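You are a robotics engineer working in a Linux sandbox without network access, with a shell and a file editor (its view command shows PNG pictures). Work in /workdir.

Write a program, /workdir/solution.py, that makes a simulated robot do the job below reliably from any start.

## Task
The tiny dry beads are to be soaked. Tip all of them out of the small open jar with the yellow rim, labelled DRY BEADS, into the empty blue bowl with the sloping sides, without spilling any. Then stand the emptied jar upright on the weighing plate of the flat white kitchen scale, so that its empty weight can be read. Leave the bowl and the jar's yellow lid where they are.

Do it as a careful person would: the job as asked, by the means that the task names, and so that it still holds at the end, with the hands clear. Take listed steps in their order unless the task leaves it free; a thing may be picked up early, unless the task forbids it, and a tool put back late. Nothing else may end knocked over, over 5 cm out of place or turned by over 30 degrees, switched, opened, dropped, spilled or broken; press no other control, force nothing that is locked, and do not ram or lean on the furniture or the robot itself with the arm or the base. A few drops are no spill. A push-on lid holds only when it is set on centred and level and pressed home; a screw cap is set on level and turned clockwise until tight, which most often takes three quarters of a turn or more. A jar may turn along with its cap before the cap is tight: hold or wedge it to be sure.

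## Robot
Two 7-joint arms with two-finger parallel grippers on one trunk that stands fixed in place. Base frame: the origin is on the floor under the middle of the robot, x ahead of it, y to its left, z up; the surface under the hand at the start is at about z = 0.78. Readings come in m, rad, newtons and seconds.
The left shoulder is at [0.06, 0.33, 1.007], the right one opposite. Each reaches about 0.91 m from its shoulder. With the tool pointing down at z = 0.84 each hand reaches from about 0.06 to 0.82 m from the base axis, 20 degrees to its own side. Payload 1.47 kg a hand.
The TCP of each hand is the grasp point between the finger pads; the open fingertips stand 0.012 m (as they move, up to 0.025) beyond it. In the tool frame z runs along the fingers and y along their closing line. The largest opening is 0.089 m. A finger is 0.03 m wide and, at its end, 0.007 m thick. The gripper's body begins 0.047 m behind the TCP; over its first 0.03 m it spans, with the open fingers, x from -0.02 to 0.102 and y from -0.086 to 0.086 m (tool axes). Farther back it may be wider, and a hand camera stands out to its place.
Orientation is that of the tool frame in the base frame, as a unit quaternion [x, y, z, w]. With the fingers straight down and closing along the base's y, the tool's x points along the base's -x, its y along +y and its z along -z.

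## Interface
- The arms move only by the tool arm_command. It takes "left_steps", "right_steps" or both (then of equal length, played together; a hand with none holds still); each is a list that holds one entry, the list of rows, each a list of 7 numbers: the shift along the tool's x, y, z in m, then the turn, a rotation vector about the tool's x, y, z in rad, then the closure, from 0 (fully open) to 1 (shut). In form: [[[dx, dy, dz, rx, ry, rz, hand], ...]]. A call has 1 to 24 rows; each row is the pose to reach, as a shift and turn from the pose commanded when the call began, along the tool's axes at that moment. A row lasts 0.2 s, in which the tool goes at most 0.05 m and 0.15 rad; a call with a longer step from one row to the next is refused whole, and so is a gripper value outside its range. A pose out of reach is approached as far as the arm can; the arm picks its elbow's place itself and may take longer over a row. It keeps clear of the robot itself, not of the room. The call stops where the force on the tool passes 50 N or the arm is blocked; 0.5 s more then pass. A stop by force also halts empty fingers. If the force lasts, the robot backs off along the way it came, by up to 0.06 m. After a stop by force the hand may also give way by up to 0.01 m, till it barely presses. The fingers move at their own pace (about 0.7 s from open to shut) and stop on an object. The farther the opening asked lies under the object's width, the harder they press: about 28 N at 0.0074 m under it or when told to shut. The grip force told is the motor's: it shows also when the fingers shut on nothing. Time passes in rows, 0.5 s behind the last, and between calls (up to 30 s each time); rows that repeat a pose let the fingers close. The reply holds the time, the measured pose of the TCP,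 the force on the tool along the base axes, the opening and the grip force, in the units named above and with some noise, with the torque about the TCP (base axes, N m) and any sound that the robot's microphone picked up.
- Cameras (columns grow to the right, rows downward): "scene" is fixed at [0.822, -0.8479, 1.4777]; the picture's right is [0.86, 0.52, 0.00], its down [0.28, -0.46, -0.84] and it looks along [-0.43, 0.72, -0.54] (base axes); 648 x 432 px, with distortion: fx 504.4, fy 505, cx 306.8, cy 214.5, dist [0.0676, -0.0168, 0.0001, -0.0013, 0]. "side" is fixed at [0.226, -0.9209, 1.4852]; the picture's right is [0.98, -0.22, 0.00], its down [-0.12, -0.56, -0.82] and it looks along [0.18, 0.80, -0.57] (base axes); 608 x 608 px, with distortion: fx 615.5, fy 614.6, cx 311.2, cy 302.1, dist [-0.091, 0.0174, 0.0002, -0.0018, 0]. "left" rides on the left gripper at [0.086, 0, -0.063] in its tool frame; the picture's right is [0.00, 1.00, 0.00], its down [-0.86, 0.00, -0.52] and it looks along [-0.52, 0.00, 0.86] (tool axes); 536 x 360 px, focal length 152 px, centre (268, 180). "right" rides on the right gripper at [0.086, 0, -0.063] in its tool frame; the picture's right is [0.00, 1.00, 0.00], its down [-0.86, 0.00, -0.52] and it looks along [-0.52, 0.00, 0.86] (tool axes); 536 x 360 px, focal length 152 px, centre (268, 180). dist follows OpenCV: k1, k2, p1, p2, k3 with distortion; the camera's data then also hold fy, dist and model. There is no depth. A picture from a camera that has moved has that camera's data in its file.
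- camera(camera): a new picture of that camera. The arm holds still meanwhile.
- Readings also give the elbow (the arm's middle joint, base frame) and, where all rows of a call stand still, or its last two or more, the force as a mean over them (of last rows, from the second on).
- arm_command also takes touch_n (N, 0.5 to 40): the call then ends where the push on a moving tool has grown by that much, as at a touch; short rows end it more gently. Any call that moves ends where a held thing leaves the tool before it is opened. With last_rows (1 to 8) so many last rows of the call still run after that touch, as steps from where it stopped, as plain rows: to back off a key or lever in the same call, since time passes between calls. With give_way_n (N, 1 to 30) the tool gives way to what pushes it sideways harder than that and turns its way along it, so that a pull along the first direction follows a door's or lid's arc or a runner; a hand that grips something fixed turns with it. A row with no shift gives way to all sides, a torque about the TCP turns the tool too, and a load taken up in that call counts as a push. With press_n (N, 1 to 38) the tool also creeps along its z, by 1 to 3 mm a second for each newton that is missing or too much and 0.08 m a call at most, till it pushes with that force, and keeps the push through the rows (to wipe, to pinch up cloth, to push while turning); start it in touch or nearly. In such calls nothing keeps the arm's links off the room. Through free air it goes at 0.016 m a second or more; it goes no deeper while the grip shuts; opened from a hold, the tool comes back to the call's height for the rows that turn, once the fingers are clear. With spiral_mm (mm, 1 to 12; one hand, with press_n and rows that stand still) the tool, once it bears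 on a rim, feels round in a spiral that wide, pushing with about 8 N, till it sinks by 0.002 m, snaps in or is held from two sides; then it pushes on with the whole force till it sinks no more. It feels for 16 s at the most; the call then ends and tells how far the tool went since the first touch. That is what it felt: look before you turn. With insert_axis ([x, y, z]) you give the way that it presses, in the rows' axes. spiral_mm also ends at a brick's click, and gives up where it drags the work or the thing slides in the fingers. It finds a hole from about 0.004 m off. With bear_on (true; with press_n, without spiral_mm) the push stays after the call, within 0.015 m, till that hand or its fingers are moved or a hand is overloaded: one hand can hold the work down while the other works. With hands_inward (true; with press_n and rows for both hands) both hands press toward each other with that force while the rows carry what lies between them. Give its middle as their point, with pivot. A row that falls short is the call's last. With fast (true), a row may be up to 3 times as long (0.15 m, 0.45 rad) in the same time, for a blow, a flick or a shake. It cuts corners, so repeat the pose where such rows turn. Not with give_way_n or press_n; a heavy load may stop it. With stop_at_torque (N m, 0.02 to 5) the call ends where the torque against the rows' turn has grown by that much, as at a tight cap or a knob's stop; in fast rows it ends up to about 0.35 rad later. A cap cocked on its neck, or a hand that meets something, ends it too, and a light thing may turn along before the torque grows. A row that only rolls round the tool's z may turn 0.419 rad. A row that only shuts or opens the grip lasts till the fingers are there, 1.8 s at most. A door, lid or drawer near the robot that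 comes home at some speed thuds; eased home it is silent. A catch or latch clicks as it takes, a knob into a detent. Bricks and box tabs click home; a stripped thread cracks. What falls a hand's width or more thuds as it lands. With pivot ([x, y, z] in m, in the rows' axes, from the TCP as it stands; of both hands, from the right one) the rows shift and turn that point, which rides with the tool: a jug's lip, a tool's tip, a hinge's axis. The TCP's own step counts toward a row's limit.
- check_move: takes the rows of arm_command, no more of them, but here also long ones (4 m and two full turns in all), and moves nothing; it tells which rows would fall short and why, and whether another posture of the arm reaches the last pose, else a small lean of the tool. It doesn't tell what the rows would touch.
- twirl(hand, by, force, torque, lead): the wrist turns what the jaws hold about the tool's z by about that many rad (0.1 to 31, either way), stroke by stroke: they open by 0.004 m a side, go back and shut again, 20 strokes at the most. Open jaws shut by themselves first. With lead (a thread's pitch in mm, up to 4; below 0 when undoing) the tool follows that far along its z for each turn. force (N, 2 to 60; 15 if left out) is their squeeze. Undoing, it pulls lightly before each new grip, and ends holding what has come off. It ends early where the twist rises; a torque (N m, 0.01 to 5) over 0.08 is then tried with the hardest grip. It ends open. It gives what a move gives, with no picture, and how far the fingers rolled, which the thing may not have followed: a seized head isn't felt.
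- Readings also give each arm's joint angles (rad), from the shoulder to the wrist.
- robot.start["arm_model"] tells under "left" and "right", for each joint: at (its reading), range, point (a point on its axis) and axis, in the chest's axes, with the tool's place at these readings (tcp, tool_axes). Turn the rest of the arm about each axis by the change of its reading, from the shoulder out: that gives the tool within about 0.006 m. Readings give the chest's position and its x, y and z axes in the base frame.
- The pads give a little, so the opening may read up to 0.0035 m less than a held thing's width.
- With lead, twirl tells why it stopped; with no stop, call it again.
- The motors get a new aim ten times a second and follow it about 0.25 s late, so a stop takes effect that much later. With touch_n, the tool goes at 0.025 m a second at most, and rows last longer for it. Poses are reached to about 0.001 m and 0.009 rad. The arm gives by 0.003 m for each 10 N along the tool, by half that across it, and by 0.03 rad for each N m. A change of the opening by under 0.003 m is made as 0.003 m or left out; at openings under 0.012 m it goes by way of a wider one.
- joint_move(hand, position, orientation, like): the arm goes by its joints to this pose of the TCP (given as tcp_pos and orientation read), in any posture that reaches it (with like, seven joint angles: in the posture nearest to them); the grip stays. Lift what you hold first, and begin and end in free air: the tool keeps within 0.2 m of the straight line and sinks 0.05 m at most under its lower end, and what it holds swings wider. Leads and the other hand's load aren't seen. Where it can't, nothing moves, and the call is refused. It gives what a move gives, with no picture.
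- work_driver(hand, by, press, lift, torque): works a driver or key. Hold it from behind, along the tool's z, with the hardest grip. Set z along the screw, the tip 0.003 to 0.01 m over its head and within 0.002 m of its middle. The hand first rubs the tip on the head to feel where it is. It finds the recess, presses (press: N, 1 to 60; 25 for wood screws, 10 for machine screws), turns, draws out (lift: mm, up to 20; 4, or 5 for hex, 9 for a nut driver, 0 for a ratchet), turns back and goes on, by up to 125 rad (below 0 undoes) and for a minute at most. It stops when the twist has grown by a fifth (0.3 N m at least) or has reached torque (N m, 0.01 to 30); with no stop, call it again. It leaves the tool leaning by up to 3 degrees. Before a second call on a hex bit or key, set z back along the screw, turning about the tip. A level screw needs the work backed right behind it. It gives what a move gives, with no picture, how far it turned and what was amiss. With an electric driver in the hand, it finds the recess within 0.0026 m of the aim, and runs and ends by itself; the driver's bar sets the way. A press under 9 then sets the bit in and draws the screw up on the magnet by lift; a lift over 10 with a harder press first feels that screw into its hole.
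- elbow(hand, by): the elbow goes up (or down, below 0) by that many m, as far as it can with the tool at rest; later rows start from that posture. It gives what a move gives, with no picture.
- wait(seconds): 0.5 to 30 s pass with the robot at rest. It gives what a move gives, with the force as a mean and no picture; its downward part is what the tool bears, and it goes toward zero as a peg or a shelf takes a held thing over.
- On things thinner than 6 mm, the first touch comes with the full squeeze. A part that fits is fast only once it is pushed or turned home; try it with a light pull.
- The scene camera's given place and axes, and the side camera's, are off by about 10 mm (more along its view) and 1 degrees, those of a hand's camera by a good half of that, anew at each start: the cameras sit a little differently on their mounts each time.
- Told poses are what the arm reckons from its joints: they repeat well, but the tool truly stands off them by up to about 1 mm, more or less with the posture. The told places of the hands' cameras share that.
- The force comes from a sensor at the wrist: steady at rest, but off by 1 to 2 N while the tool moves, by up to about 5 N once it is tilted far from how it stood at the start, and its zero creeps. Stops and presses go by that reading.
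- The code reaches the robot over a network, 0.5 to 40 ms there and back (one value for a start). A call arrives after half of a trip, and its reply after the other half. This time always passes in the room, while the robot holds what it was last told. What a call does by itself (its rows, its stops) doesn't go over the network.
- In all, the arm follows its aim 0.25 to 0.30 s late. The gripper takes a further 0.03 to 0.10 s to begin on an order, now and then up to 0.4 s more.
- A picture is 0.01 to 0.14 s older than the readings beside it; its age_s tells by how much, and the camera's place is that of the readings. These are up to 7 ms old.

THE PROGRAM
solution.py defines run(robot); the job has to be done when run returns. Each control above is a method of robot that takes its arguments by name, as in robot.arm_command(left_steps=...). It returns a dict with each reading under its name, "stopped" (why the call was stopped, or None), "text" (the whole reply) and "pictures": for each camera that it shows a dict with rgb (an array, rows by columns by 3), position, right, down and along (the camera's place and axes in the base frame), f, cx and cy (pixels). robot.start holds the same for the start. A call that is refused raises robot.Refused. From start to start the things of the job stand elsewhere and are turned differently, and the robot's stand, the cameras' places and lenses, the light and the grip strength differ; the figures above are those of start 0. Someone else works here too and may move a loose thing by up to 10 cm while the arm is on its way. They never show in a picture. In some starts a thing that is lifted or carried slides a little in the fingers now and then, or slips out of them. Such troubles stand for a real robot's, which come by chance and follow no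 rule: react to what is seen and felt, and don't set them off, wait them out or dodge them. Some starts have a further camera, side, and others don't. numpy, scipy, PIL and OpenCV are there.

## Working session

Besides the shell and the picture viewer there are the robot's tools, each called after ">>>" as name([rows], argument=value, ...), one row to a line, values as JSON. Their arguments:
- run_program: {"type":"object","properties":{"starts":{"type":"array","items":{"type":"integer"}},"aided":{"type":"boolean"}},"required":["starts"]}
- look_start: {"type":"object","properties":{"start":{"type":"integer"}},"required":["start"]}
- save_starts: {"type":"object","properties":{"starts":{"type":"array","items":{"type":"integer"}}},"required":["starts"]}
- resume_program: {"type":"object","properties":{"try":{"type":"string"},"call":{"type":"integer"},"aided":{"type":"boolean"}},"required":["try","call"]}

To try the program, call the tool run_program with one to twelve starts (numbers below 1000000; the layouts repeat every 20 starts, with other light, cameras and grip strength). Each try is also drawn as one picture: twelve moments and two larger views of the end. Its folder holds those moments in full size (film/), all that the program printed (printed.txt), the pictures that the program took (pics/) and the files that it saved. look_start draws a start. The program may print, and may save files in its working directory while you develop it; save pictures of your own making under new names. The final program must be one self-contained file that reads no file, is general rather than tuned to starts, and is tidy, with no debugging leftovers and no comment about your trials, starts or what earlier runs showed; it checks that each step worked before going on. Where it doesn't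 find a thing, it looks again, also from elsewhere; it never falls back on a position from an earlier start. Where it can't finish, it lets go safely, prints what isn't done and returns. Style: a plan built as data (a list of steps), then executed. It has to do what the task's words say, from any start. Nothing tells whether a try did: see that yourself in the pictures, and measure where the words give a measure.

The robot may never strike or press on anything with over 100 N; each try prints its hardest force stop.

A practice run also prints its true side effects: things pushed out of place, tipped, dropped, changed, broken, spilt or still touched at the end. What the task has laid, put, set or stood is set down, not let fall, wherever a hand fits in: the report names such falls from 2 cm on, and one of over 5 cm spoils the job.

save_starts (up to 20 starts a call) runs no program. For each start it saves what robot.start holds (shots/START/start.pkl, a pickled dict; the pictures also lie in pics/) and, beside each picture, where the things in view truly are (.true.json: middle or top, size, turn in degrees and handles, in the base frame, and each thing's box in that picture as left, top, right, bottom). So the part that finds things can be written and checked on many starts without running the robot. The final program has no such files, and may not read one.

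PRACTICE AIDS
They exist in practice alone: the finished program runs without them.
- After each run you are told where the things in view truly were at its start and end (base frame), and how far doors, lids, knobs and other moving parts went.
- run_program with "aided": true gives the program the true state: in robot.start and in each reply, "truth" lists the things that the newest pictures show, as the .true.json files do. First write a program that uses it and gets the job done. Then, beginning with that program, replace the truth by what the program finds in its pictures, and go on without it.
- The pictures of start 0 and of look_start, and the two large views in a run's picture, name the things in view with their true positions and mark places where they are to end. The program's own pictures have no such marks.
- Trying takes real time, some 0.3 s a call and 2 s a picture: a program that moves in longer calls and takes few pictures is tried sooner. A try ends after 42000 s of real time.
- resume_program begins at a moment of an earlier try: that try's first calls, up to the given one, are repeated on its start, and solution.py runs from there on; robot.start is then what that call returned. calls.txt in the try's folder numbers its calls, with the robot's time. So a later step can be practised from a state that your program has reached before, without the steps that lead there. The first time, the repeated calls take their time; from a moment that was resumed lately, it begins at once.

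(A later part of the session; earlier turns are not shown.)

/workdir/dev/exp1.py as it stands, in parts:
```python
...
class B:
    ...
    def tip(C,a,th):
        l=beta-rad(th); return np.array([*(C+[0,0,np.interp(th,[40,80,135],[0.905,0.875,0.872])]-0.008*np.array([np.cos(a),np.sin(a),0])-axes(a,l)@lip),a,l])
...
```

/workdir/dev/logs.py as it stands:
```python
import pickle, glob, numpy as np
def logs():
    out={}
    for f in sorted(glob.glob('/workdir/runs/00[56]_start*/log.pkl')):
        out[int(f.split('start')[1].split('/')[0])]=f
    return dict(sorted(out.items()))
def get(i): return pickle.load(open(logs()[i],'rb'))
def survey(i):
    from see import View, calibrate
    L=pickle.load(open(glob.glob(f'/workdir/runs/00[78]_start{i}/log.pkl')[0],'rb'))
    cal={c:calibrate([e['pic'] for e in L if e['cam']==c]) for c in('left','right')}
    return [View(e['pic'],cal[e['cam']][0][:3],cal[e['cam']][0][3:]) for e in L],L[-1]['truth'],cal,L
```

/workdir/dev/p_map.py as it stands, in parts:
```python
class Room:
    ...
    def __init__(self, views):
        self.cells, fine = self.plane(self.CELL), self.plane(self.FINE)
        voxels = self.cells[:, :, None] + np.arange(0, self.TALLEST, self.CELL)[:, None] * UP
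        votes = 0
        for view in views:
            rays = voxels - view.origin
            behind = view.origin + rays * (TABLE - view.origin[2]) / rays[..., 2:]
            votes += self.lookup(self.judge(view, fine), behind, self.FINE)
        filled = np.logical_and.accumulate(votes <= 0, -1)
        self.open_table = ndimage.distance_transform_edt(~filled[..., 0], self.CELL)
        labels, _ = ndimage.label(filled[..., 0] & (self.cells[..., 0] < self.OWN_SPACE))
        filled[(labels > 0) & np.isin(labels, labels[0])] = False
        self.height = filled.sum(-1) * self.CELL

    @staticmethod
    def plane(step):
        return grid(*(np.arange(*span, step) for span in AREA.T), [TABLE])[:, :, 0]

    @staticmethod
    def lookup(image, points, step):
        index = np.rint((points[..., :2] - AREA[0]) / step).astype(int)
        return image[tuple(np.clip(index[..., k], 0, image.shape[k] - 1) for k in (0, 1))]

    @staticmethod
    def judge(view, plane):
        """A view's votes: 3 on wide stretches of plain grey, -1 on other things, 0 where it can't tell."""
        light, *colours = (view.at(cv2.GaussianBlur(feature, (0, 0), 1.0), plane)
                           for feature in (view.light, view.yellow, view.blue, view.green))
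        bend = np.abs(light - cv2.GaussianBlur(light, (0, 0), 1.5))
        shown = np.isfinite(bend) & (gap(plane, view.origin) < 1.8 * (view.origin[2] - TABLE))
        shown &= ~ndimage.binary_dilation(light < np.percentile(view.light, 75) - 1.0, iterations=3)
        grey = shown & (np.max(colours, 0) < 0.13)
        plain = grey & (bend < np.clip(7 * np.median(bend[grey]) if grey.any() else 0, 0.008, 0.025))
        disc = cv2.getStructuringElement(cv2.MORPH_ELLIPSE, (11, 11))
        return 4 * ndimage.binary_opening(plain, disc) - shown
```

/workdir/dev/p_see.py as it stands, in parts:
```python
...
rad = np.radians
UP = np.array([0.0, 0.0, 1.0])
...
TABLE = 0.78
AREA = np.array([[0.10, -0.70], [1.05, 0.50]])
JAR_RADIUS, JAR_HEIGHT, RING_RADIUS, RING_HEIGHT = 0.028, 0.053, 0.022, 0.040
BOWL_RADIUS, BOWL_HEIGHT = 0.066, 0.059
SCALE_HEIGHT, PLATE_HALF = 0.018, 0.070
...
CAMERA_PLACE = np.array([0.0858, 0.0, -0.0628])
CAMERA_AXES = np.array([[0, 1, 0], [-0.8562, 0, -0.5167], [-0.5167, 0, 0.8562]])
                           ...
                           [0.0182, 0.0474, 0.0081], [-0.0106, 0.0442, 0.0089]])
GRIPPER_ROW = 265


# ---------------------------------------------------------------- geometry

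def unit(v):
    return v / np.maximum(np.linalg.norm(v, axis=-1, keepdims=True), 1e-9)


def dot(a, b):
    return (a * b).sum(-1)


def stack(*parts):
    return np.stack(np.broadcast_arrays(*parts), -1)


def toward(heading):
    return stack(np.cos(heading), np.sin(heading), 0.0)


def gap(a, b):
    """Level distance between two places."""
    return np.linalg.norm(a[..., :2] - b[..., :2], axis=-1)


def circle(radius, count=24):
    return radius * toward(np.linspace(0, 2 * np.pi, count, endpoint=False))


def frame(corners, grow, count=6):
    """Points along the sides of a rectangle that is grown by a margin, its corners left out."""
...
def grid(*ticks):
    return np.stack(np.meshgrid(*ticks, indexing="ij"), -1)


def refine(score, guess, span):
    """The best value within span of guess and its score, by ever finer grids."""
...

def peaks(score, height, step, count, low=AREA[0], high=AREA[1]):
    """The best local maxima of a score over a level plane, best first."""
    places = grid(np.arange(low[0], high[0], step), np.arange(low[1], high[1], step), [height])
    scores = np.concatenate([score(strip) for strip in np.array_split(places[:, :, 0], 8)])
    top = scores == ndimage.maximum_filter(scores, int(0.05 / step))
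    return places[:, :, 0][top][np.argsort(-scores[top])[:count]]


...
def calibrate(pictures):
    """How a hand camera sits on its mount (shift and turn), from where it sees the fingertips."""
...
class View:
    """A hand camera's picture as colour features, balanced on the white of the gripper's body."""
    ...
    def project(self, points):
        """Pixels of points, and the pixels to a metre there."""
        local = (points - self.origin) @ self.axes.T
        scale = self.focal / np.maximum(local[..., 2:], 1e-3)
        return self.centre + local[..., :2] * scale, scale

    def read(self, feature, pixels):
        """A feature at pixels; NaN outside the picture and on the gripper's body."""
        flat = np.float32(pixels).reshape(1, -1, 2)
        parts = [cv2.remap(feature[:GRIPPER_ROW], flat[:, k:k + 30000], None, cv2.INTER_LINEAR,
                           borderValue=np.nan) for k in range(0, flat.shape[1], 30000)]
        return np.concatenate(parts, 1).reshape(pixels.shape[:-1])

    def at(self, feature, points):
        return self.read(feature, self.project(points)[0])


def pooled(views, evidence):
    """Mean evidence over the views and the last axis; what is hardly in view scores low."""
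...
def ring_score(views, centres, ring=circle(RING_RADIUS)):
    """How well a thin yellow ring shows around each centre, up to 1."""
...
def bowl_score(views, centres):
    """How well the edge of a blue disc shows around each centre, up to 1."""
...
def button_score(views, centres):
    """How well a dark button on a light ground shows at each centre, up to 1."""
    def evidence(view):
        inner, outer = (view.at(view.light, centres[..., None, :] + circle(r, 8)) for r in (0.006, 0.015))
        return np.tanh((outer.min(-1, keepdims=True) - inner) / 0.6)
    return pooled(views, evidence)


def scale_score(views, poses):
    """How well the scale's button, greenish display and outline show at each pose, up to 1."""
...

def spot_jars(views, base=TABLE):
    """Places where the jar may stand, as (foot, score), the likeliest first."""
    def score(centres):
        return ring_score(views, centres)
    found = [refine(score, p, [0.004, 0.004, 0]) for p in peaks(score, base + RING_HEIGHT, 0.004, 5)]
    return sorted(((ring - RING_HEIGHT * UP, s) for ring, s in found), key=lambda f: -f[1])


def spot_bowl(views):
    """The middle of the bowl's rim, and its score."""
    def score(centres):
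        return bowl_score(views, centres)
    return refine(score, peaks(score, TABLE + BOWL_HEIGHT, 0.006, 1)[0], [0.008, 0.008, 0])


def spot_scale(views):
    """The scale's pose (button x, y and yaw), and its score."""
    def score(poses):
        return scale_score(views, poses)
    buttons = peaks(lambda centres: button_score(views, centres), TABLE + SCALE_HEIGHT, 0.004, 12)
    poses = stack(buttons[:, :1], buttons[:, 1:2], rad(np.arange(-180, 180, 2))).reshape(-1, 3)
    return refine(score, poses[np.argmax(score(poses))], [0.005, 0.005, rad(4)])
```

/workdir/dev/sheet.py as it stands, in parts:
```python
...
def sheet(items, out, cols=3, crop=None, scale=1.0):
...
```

View /workdir/view/a.png

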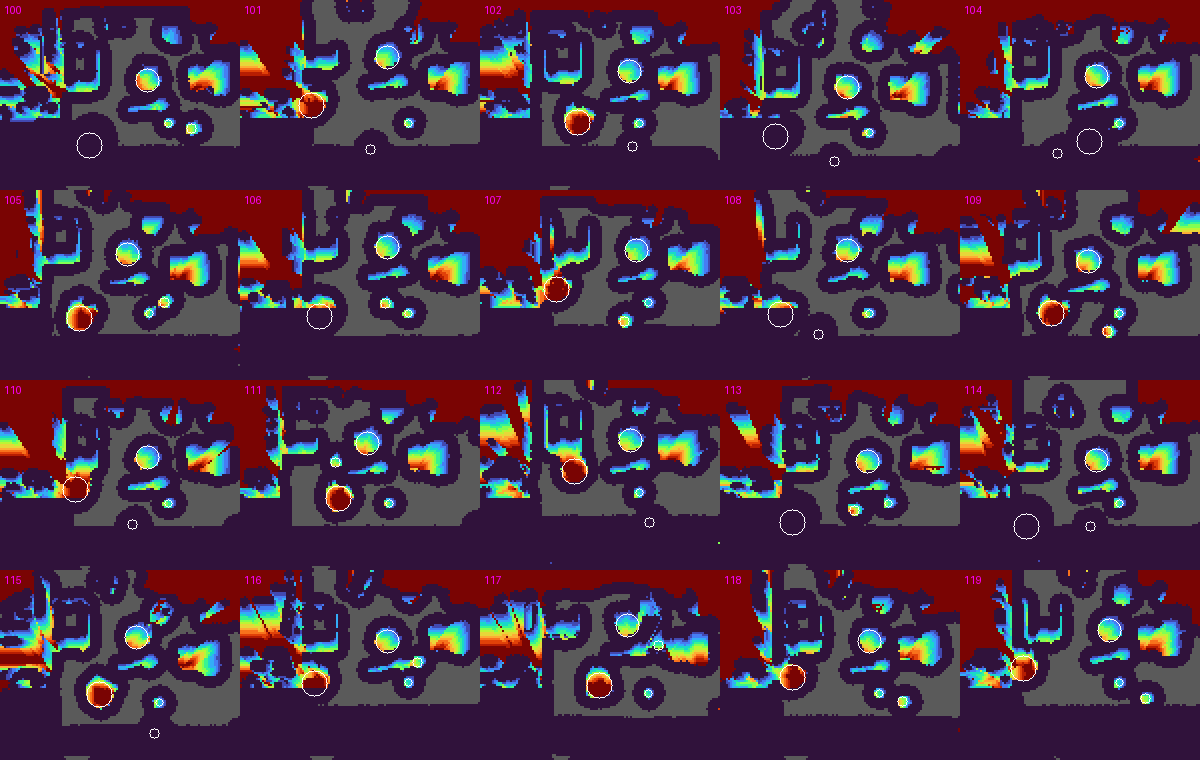

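```bash
cd /workdir && cat > dev/p_arm.py <<'E'


# ---------------------------------------------------------------- the arms

class Hitch(Exception):
    """A step did not work; the job is made safe and planned anew."""


def tool_axes(poses):
    """The tool's x, y and z axes, as columns."""
    ahead, sin, cos = toward(poses[..., 3]), np.sin(poses[..., 4:]), np.cos(poses[..., 4:])
    return np.stack([-ahead * cos - UP * sin, np.cross(UP, ahead), ahead * sin - UP * cos], -1)


def pose_of(place, heading, lean):
    return stack(place[..., 0], place[..., 1], place[..., 2], heading, lean)


def grip_pose(foot, heading, lean, lift=0.0):
    """The hand around a jar whose foot is lifted from a place."""
    return pose_of(foot - GRIP_BACK * toward(heading) + np.multiply.outer(GRIP_HEIGHT + lift, UP), heading, lean)


def pour_pose(rim, heading, lean, tip):
    """The hand that holds the jar tipped, with its lip over the middle of the bowl."""
    pose = pose_of(rim - LIP_SHORT * toward(heading), heading, lean - tip)
    pose[..., 2] += np.interp(tip, *LIP_OVER_RIM)
    pose[..., :3] -= tool_axes(pose) @ LIP
    return pose


def between(keys, step, turn):
    """Poses along the lines through key poses, at most a step and a turn apart."""
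    poses = []
    for a, b in zip(keys, keys[1:]):
        count = np.ceil(max(np.linalg.norm((b - a)[:3]) / step, np.linalg.norm((b - a)[3:]) / turn, 1))
        poses += list(np.linspace(a, b, int(count) + 1)[1:])
    return np.array(poses)


class Arm:
    def __init__(self, robot, name, side):
        self.robot, self.name, self.side = robot, name, side
        self.shoulder = SHOULDER * [1, side, 1]
        self.reading, self.closure, self.mount = robot.start, 0.0, None

    def bearing(self, place):
        return np.arctan2(place[..., 1] - self.shoulder[1], place[..., 0] - self.shoulder[0])

    def orientation(self):
        return Rotation.from_quat(self.reading[f"{self.name}_orientation"]).as_matrix()

    def pose(self):
        """The measured pose, its heading counted so that it tells how far the wrist is wound."""
        place, axes = np.array(self.reading[f"{self.name}_tcp_pos"]), self.orientation()
        heading = np.arctan2(-axes[0, 1], axes[1, 1])
        wound = self.bearing(place) + self.side * (np.pi + self.reading[f"{self.name}_joint angles"][6])
        return pose_of(place, nearest_turn(heading, wound), np.arctan2(-axes[2, 0], -axes[2, 2]))

    def wrist(self, poses):
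        """The wrist's place from the shoulder, and its three joint angles, with the elbow up."""
        x, _, z = np.moveaxis(tool_axes(poses), -1, 0)
        wrist = flange = poses[..., :3] - FLANGE * z - self.shoulder
        for _ in range(10):
            span = np.clip(np.linalg.norm(wrist, axis=-1, keepdims=True), 0.08, UPPER_ARM + FOREARM - 1e-4)
            corner = np.arccos((FOREARM ** 2 + span ** 2 - UPPER_ARM ** 2) / (2 * FOREARM * span))
            slope, out = np.arcsin(unit(wrist)[..., 2:]) - corner - FOREARM_KINK, unit(wrist * [1, 1, 0])
            forearm = out * np.cos(slope) + UP * np.sin(slope)
            aside = unit(forearm - dot(forearm, z)[..., None] * z)
            wrist = 0.4 * wrist + 0.6 * (flange - WRIST_OFFSET * aside)
        twist = -self.side * angle_about(forearm, np.cross(UP, out), np.cross(forearm, z))
        roll = -self.side * angle_about(z, aside, x)
        roll = nearest_turn(roll, self.side * (poses[..., 3] - self.bearing(poses)) - np.pi)
        return wrist, twist, np.arccos(np.clip(dot(forearm, z), -1, 1)), roll

    def ease(self, poses):
        """How easily the arm holds poses: 1 and more is easy, under 0 is beyond it."""
        wrist, twist, bend, roll = self.wrist(poses)
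        span, back = np.linalg.norm(wrist, axis=-1), poses[..., :3] - FLANGE * tool_axes(poses)[..., 2]
        other = self.shoulder * [1, -1, 1]
        return np.minimum.reduce([
            (0.645 - span) / 0.035, (span - 0.17) / 0.08, (2.9 - abs(twist)) / 0.5,
            (bend - 0.2) / 0.4, (2.8 - bend) / 0.4, (3.0 - abs(roll)) / 0.4,
            (np.minimum(gap(back, other), gap(wrist + self.shoulder, other)) - 0.17) / 0.05,
            (wrist[..., 0] + 0.06) / 0.05,
            np.maximum(HEADROOM[0] - back[..., 0], HEADROOM[1] - back[..., 2]) / 0.05])

    def rows(self, poses):
        axes = self.orientation()
        shifts = (poses[:, :3] - self.pose()[:3]) @ axes
        rows = np.c_[shifts, Rotation.from_matrix(axes.T @ tool_axes(poses)).as_rotvec()]
        lead_in = between([np.zeros(6), rows[0]], 0.049, 0.145)
        return {f"{self.name}_steps": [[[*row, self.closure] for row in np.r_[lead_in, rows[1:]].tolist()]]}

    def can_follow(self, poses):
        return f"{self.name} hand would fall short" not in self.robot.check_move(**self.rows(poses))

    def move(self, keys, step=0.045, turn=0.14, touch=None):
        """Go through key poses. Returns whether it felt a touch; raises if it ends short otherwise."""
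        poses = between([self.pose(), *keys], step, turn)
        for part in np.array_split(poses, -(-len(poses) // 18)):
            self.reading = self.robot.arm_command(**self.rows(part), **({"touch_n": touch} if touch else {}))
            stopped, miss = self.reading["stopped"], abs(self.pose() - part[-1])
            if self.closure and not self.holding():
                raise Hitch("the jar left the fingers")
            if stopped and touch:
                return True
            if stopped or miss[:3].max() > 0.008 or miss[3:].max() > 0.05:
                raise Hitch(f"the {self.name} hand did not get there: {stopped or 'out of reach'}")
        return False

    def rise(self, height=FLIGHT):
        pose = self.pose()
        if pose[2] < height - 0.005:
            self.move([pose_of(pose[:3] + (height - pose[2]) * UP, *pose[3:])], step=0.025)

    def swing(self, keys):
        """Poses through key poses on arcs about the shoulder."""
        polar = [np.r_[gap(k, self.shoulder), self.bearing(k), k[2:]] for k in keys]
        way = np.concatenate([np.linspace(a, b, 9)[1:] for a, b in zip(polar, polar[1:])])
        way[:, :2] = (self.shoulder + way[:, :1] * toward(way[:, 1]))[:, :2]
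        return way

    def fly(self, goal):
        """Take the empty hand to a pose above all things, drawn in on the way where that is easier."""
        self.rise()
        start = self.pose()
        drawn = [pose_of((self.shoulder + 0.42 * toward(self.bearing(p))) * [1, 1, 0] + 0.96 * UP, p[3], 0.0)
                 for p in (start, goal)]
        direct, roundabout = self.swing([start, goal]), self.swing([start, *drawn, goal])
        easy = self.ease(direct).min() >= min(0.7, self.ease(roundabout).min() - 0.1)
        try:
            self.move(direct if easy else roundabout)
        except Hitch:
            if self.reading["stopped"]:
                raise
            self.rise(0.99)
            self.go_by_joints(drawn[1] + [0, 0, 0.06, 0, 0])
            self.move([goal])

    def go_by_joints(self, goal):
        posture = [-self.side * self.bearing(goal), 0, 0, 2, *self.wrist(goal)[1:]]
        self.reading = self.robot.joint_move(
            hand=self.name, position=goal[:3].tolist(), like=[float(q) for q in posture],
            orientation=Rotation.from_matrix(tool_axes(goal)).as_quat().tolist())

    def station(self, x, y, z, heading, lean):
        """A pose given for the left arm, in metres and degrees, mirrored for this one."""
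        return np.array([x, self.side * y, z, self.side * rad(heading), rad(lean)])

    def park(self):
        if gap(self.pose(), self.station(*PARK)) > 0.02:
            self.fly(self.station(*PARK))

    def set_fingers(self, closure):
        self.closure = closure
        self.reading = self.robot.arm_command(**{f"{self.name}_steps": [[[0, 0, 0, 0, 0, 0, closure]]]})

    def holding(self):
        return self.closure > 0 and abs(self.reading[f"{self.name}_gripper_width"] - HELD_WIDTH) < 0.005

    def picture(self):
        return self.robot.camera(camera=self.name)["pictures"][self.name]

    def look(self):
        return View(self.picture(), self.mount)

    def look_between_fingers(self, lean):
        """A view placed as if the hand stood around a jar with its foot at the origin."""
        pose = grip_pose(np.zeros(3), 0.0, lean)
        axes = tool_axes(pose)
        placed = dict(zip(("right", "down", "along"), CAMERA_AXES @ axes.T), position=pose[:3] + axes @ CAMERA_PLACE)
        return View({**self.picture(), **placed}, self.mount)
E
python - <<'E'
s=open('/workdir/dev/p_see.py').read()
s=s.replace('''GRIPPER_ROW = 265
''','''GRIPPER_ROW = 265

# The arm: left shoulder, link sizes, and the hand as balls (x, y, z, radius) in the tool frame.
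SHOULDER = np.array([0.06, 0.33, 1.007])
UPPER_ARM, FOREARM, FOREARM_KINK, WRIST_OFFSET, FLANGE = 0.2977, 0.3512, 0.2225, 0.076, 0.247
HAND = np.array([[0.008, -0.048, 0.008, 0.012], [0.008, 0.048, 0.008, 0.012], [0, -0.066, -0.055, 0.022],
                 [0, 0.066, -0.055, 0.022], [0.087, 0, -0.075, 0.020], [-0.035, 0, -0.100, 0.025],
                 [0, 0, -0.080, 0.040], [0, 0, -0.130, 0.045], [0, 0, -0.190, 0.045], [0, 0, -0.260, 0.050]])
HELD_JAR = np.array([[0, 0, 0.008, 0.034]])
# The empty hand travels at FLIGHT or higher. Under the lamp, beyond this x, the wrist keeps below this z.
FLIGHT, HEADROOM = 0.93, (0.58, 1.21)
PARK = (0.29, 0.56, 1.08, 150, 0)
LOOKOUTS = [[(0.42, 0.34, 1.02, 90, -10), (0.58, 0.16, 1.00, 180, -25), (0.42, 0.08, 1.02, 90, -10)],
            [(0.34, 0.42, 0.98, 110, -10), (0.54, 0.30, 0.96, 180, -25), (0.52, 0.00, 0.96, 70, 0),
             (0.32, 0.10, 0.98, 90, -10)]]

# The grip on the jar, and the pour: the lip in the tool frame, and its height over the rim by tip.
GRIP_HEIGHT, GRIP_BACK, SQUEEZE, HELD_WIDTH = 0.032, 0.005, 0.48, 0.055
POURING_LEAN, CARRYING_LEANS = rad(42), rad([22, 32, 42])
LIP, LIP_SHORT = np.array([-0.029, 0, -0.001]), 0.008
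LIP_OVER_RIM = rad([0, 40, 80, 128, 140]), [0.076, 0.066, 0.037, 0.034, 0.044]
TIPS = rad([0, 20, 40, 60, 80, 100, 115, 128, 140])
HEADINGS = rad(np.arange(-60, 421, 7.5))
''')
s=s.replace('''def gap(a, b):''','''def angle_about(axis, a, b):
    return np.arctan2(dot(np.cross(a, b), axis), dot(a, b))


def nearest_turn(angle, near):
    return angle + 2 * np.pi * np.round((near - angle) / (2 * np.pi))


def gap(a, b):''')
s=s.replace('''def spot_jars(views, base=TABLE):
    """Places where the jar may stand, as (foot, score), the likeliest first."""
    def score(centres):
        return ring_score(views, centres)
    found = [refine(score, p, [0.004, 0.004, 0]) for p in peaks(score, base + RING_HEIGHT, 0.004, 5)]
    return sorted(((ring - RING_HEIGHT * UP, s) for ring, s in found), key=lambda f: -f[1])


def spot_bowl(views):
    """The middle of the bowl's rim, and its score."""
    def score(centres):
        return bowl_score(views, centres)
    return refine(score, peaks(score, TABLE + BOWL_HEIGHT, 0.006, 1)[0], [0.008, 0.008, 0])


def spot_scale(views):
    """The scale's pose (button x, y and yaw), and its score."""
    def score(poses):
        return scale_score(views, poses)
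    buttons = peaks(lambda centres: button_score(views, centres), TABLE + SCALE_HEIGHT, 0.004, 12)
    poses = stack(buttons[:, :1], buttons[:, 1:2], rad(np.arange(-180, 180, 2))).reshape(-1, 3)
    return refine(score, poses[np.argmax(score(poses))], [0.005, 0.005, rad(4)])
''','''def spot_jars(views, ground, area=AREA):
    """Places where the jar may stand on the ground given, as (foot, score), the likeliest first."""
    def score(feet):
        return ring_score(views, feet + RING_HEIGHT * UP)
    found = [refine(score, p, [0.004, 0.004, 0]) for p in peaks(score, area, ground, 0.003, 5)]
    return sorted(found, key=lambda f: -f[1])


def spot_bowl(views, area=AREA):
    """The middle of the bowl's rim, and its score."""
    def score(centres):
        return bowl_score(views, centres)
    return refine(score, peaks(score, area, TABLE + BOWL_HEIGHT, 0.005, 1)[0], [0.008, 0.008, 0])


def spot_scale(views, area=AREA):
    """The scale's pose (button x, y and yaw), and its score."""
    def score(poses):
        return scale_score(views, poses)
    buttons = peaks(lambda centres: button_score(views, centres), area, TABLE + SCALE_HEIGHT, 0.004, 12)
    poses = stack(buttons[:, :1], buttons[:, 1:2], rad(np.arange(-180, 180, 2))).reshape(-1, 3)
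    return refine(score, poses[np.argmax(score(poses))], [0.005, 0.005, rad(4)])


def spot_in_grip(view):
    """The foot of a jar between the fingers, and its score. The ring is seen edge on there,
    so where it ends is what tells its distance."""
    def score(feet):
        rings = feet + RING_HEIGHT * UP
        beside = rings[..., None, :] + np.outer([-1, 1], [0, RING_RADIUS + 0.004, 0])
        return ring_score([view], rings) - 0.3 * pooled([view], lambda v: np.tanh(v.at(v.yellow, beside)).clip(0))
    return refine(score, [0, 0, -0.006], [0.018, 0.012, 0.014])


def bead_share(view, middle, radius):
    """The share of a level disc that shows the colour of the beads."""
    disc = np.concatenate([circle(r, 48) for r in np.linspace(0.1, 1, 12) * radius])
    return np.mean(view.at(view.yellow, middle + disc) > 0.3)
''')
s=s.replace('''def peaks(score, height, step, count, low=AREA[0], high=AREA[1]):
    """The best local maxima of a score over a level plane, best first."""
    places = grid(np.arange(low[0], high[0], step), np.arange(low[1], high[1], step), [height])
    scores = np.concatenate([score(strip) for strip in np.array_split(places[:, :, 0], 8)])
    top = scores == ndimage.maximum_filter(scores, int(0.05 / step))
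    return places[:, :, 0][top][np.argsort(-scores[top])[:count]]
''','''def plane(area, height, step):
    return grid(*(np.arange(low, high, step) for low, high in area.T), [height])[:, :, 0]


def around(place, reach=0.14):
    return place[:2] + [[-reach], [reach]]


def peaks(score, area, height, step, count):
    """The highest local maxima of a score over a level area, best first."""
    places = plane(area, height, step)
    scores = np.concatenate([score(strip) for strip in np.array_split(places, 8)])
    top = scores == ndimage.maximum_filter(scores, int(0.05 / step))
    return places[top][np.argsort(-scores[top])[:count]]
''')
open('/workdir/dev/p_see.py','w').write(s)
s=open('/workdir/dev/p_map.py').read()
a=s.index('    @staticmethod\n    def plane'); z=s.index('    @staticmethod\n    def lookup')
s=s[:a]+s[z:]
s=s.replace('self.plane(self.CELL), self.plane(self.FINE)','plane(AREA, TABLE, self.CELL), plane(AREA, TABLE, self.FINE)').replace('view, plane)','view, table)').replace('1.0), plane)','1.0), table)').replace('gap(plane,','gap(table,')
s+='''
    def clearance(self, height):
        """A function that gives the room left around balls that ride with the hand, for these heights."""
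        free = np.arange(0, 0.35, self.CELL) >= height[..., None]
        distance = ndimage.distance_transform_edt(free, self.CELL) - self.CELL / 2

        def room_around(poses, balls):
            centres = poses[..., None, :3] + balls[:, :3] @ np.swapaxes(tool_axes(poses), -1, -2)
            index = np.moveaxis(centres - self.cells[0, 0], -1, 0) / self.CELL
            return (ndimage.map_coordinates(distance, index, order=1, mode="nearest") - balls[:, 3]).min(-1)
        return room_around
'''
open('/workdir/dev/p_map.py','w').write(s)
E
cat > dev/t_grip.py <<'E'
import sys,warnings; sys.path.insert(0,'dev'); warnings.simplefilter('ignore')
from logs import *
for f in('see','map','arm'): exec(open(f'dev/p_{f}.py').read())
np.set_printoptions(precision=2,suppress=True,linewidth=200)
out={}
for i in logs():
    L=get(i); cal={c:calibrate([e['pic'] for e in L if e['cam']==c and e['tag'] in('start','survey')]) for c in('left','right')}
    for e in L:
        h=e['cam']
        if h=='scene': continue
        R=Rotation.from_quat(e['last'][h+'_orientation']).as_matrix(); tcp=np.array(e['last'][h+'_tcp_pos']); T=e['truth']; tag=e['tag']
        lean=rad(42 if h=='right' else 34); pose=grip_pose(np.zeros(3),0.0,lean); A=tool_axes(pose)
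        if tag in('open','lifted','carried','set',60,135,'back'):
            j=T['dry beads jar']; c=pose[:3]+A@R.T@(j['centre']-tcp)-[0,0,0.0265]
            if np.linalg.norm(c)>0.03: continue
            v=View({**e['pic'],**dict(zip(("right","down","along"),CAMERA_AXES@A.T),position=pose[:3]+A@CAMERA_PLACE)},cal[h])
            p,s=spot_in_grip(v); out.setdefault((str(tag),h[0]),[]).append([*(p-c)*1000,s,bead_share(v,p+[-0.011,0,0.003],0.009)])
        if tag in(60,80,100,'back'):
            v=View(e['pic'],cal[h]); c=np.array(T['soaking bowl']['centre'])+[0,0,0.029]; p,s=spot_bowl([v],around(c))
            out.setdefault(('bowl',str(tag)),[]).append([*(p-c)*1000,s,bead_share(v,c-[0,0,0.054],0.03)])
for k in sorted(out): a=np.array(out[k]); print(k,len(a),'med',np.median(a,0),'min',a.min(0),'max',a.max(0))
E
python dev/t_grip.py
```

```text
('135', 'r') 15 med [10.05 -0.08  0.64  0.42  0.  ] min [-8.02 -2.2  -1.59  0.18  0.  ] max [17.4   1.93  1.34  0.88  0.01]
('60', 'r') 16 med [10.52  0.02  0.65  0.45  0.8 ] min [-8.36 -1.22 -1.27  0.1   0.  ] max [13.61  1.31  2.2   0.96  1.  ]
('back', 'r') 15 med [10.81 -0.07  0.85  0.42  0.19] min [-2.52 -0.96 -0.86  0.12  0.  ] max [13.77  1.87  1.93  0.66  0.71]
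('bowl', '100') 16 med [ 4.08  1.25 -0.    0.1   0.03] min [-49.83 -93.5   -0.     0.04   0.  ] max [62.5  81.33 -0.    0.18  0.1 ]
('bowl', '60') 16 med [ 3.08 -1.33 -0.    0.34  0.37] min [-0.5  -4.83 -0.    0.19  0.01] max [ 4.67  3.5  -0.    0.38  0.6 ]
('bowl', '80') 16 med [-2.17 -2.25 -0.    0.14  0.1 ] min [-28.17 -19.17  -0.     0.12   0.  ] max [23.33 37.17 -0.    0.19  0.16]
('bowl', 'back') 15 med [ 1.67 -1.67 -0.    0.34  0.3 ] min [-3.17 -4.5  -0.    0.27  0.03] max [ 5.67  3.83 -0.    0.36  0.57]
('carried', 'l') 14 med [ 9.23  1.44 -0.93  0.62  0.  ] min [-15.7   -3.61 -20.95   0.05   0.  ] max [19.21 12.62  1.18  0.96  1.  ]
('carried', 'r') 15 med [ 2.66 -0.01  0.19  0.26  0.  ] min [-6.05 -1.93 -1.11  0.06  0.  ] max [13.08  2.06  8.07  0.59  0.31]
('lifted', 'l') 15 med [ 9.16 -0.73 -1.17  0.89  0.  ] min [-20.59 -13.14 -21.67   0.02   0.  ] max [14.76 11.42  0.89  0.97  1.  ]
('lifted', 'r') 16 med [6.77 0.02 0.54 0.28 0.99] min [-14.43  -3.52  -9.77   0.05   0.  ] max [14.14  0.96  8.37  0.88  1.  ]
('open', 'l') 17 med [ 5.03 -0.04 -8.43  0.13  0.  ] min [-20.   -11.68 -20.31   0.03   0.  ] max [23.02  3.76  1.33  0.96  0.98]
('open', 'r') 16 med [ 8.37 -0.    1.31  0.25  0.96] min [ -9.65 -13.87 -16.2    0.04   0.  ] max [22.97  9.72 10.17  0.56  1.  ]
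('set', 'l') 14 med [13.05  0.05 -1.16  0.59  0.  ] min [ -0.98  -8.46 -22.14   0.02   0.  ] max [16.57 10.79  0.29  0.96  1.  ]
('set', 'r') 15 med [2.34 0.36 0.48 0.21 0.  ] min [ -6.27 -11.21  -6.09   0.03   0.  ] max [16.54  9.73  8.76  0.51  0.7 ]
```

```bash
cd /workdir && cat > dev/t_grip2.py <<'E'
import sys,warnings; sys.path.insert(0,'dev'); warnings.simplefilter('ignore')
from logs import *; from sheet import sheet
for f in('see','map','arm'): exec(open(f'dev/p_{f}.py').read())
it=[]
for i in (3,5,10,13):
    L=get(i); cal={c:calibrate([e['pic'] for e in L if e['cam']==c and e['tag'] in('start','survey')]) for c in('left','right')}
    for e in L:
        h=e['cam']
        if h=='scene' or e['tag'] not in('open','lifted','set'): continue
        R=Rotation.from_quat(e['last'][h+'_orientation']).as_matrix(); tcp=np.array(e['last'][h+'_tcp_pos'])
        lean=rad(42 if h=='right' else 34); pose=grip_pose(np.zeros(3),0.0,lean); A=tool_axes(pose)
        c=pose[:3]+A@R.T@(e['truth']['dry beads jar']['centre']-tcp)-[0,0,0.0265]
        v=View({**e['pic'],**dict(zip(("right","down","along"),CAMERA_AXES@A.T),position=pose[:3]+A@CAMERA_PLACE)},cal[h])
        im=cv2.resize(e['pic']['rgb'][175:275,213:323],None,fx=2.4,fy=2.4,interpolation=cv2.INTER_CUBIC)
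        for p in v.project(c+RING_HEIGHT*UP+circle(RING_RADIUS,8))[0]: cv2.circle(im,tuple(int(a) for a in(p-[213,175]+.5)*2.4),1,(255,0,0),-1)
        it.append((f"{i}{e['tag']}{h[0]}",im))
sheet(it,'view/a.png',cols=6)
E
python dev/t_grip2.py
```

```text
(no output)
```

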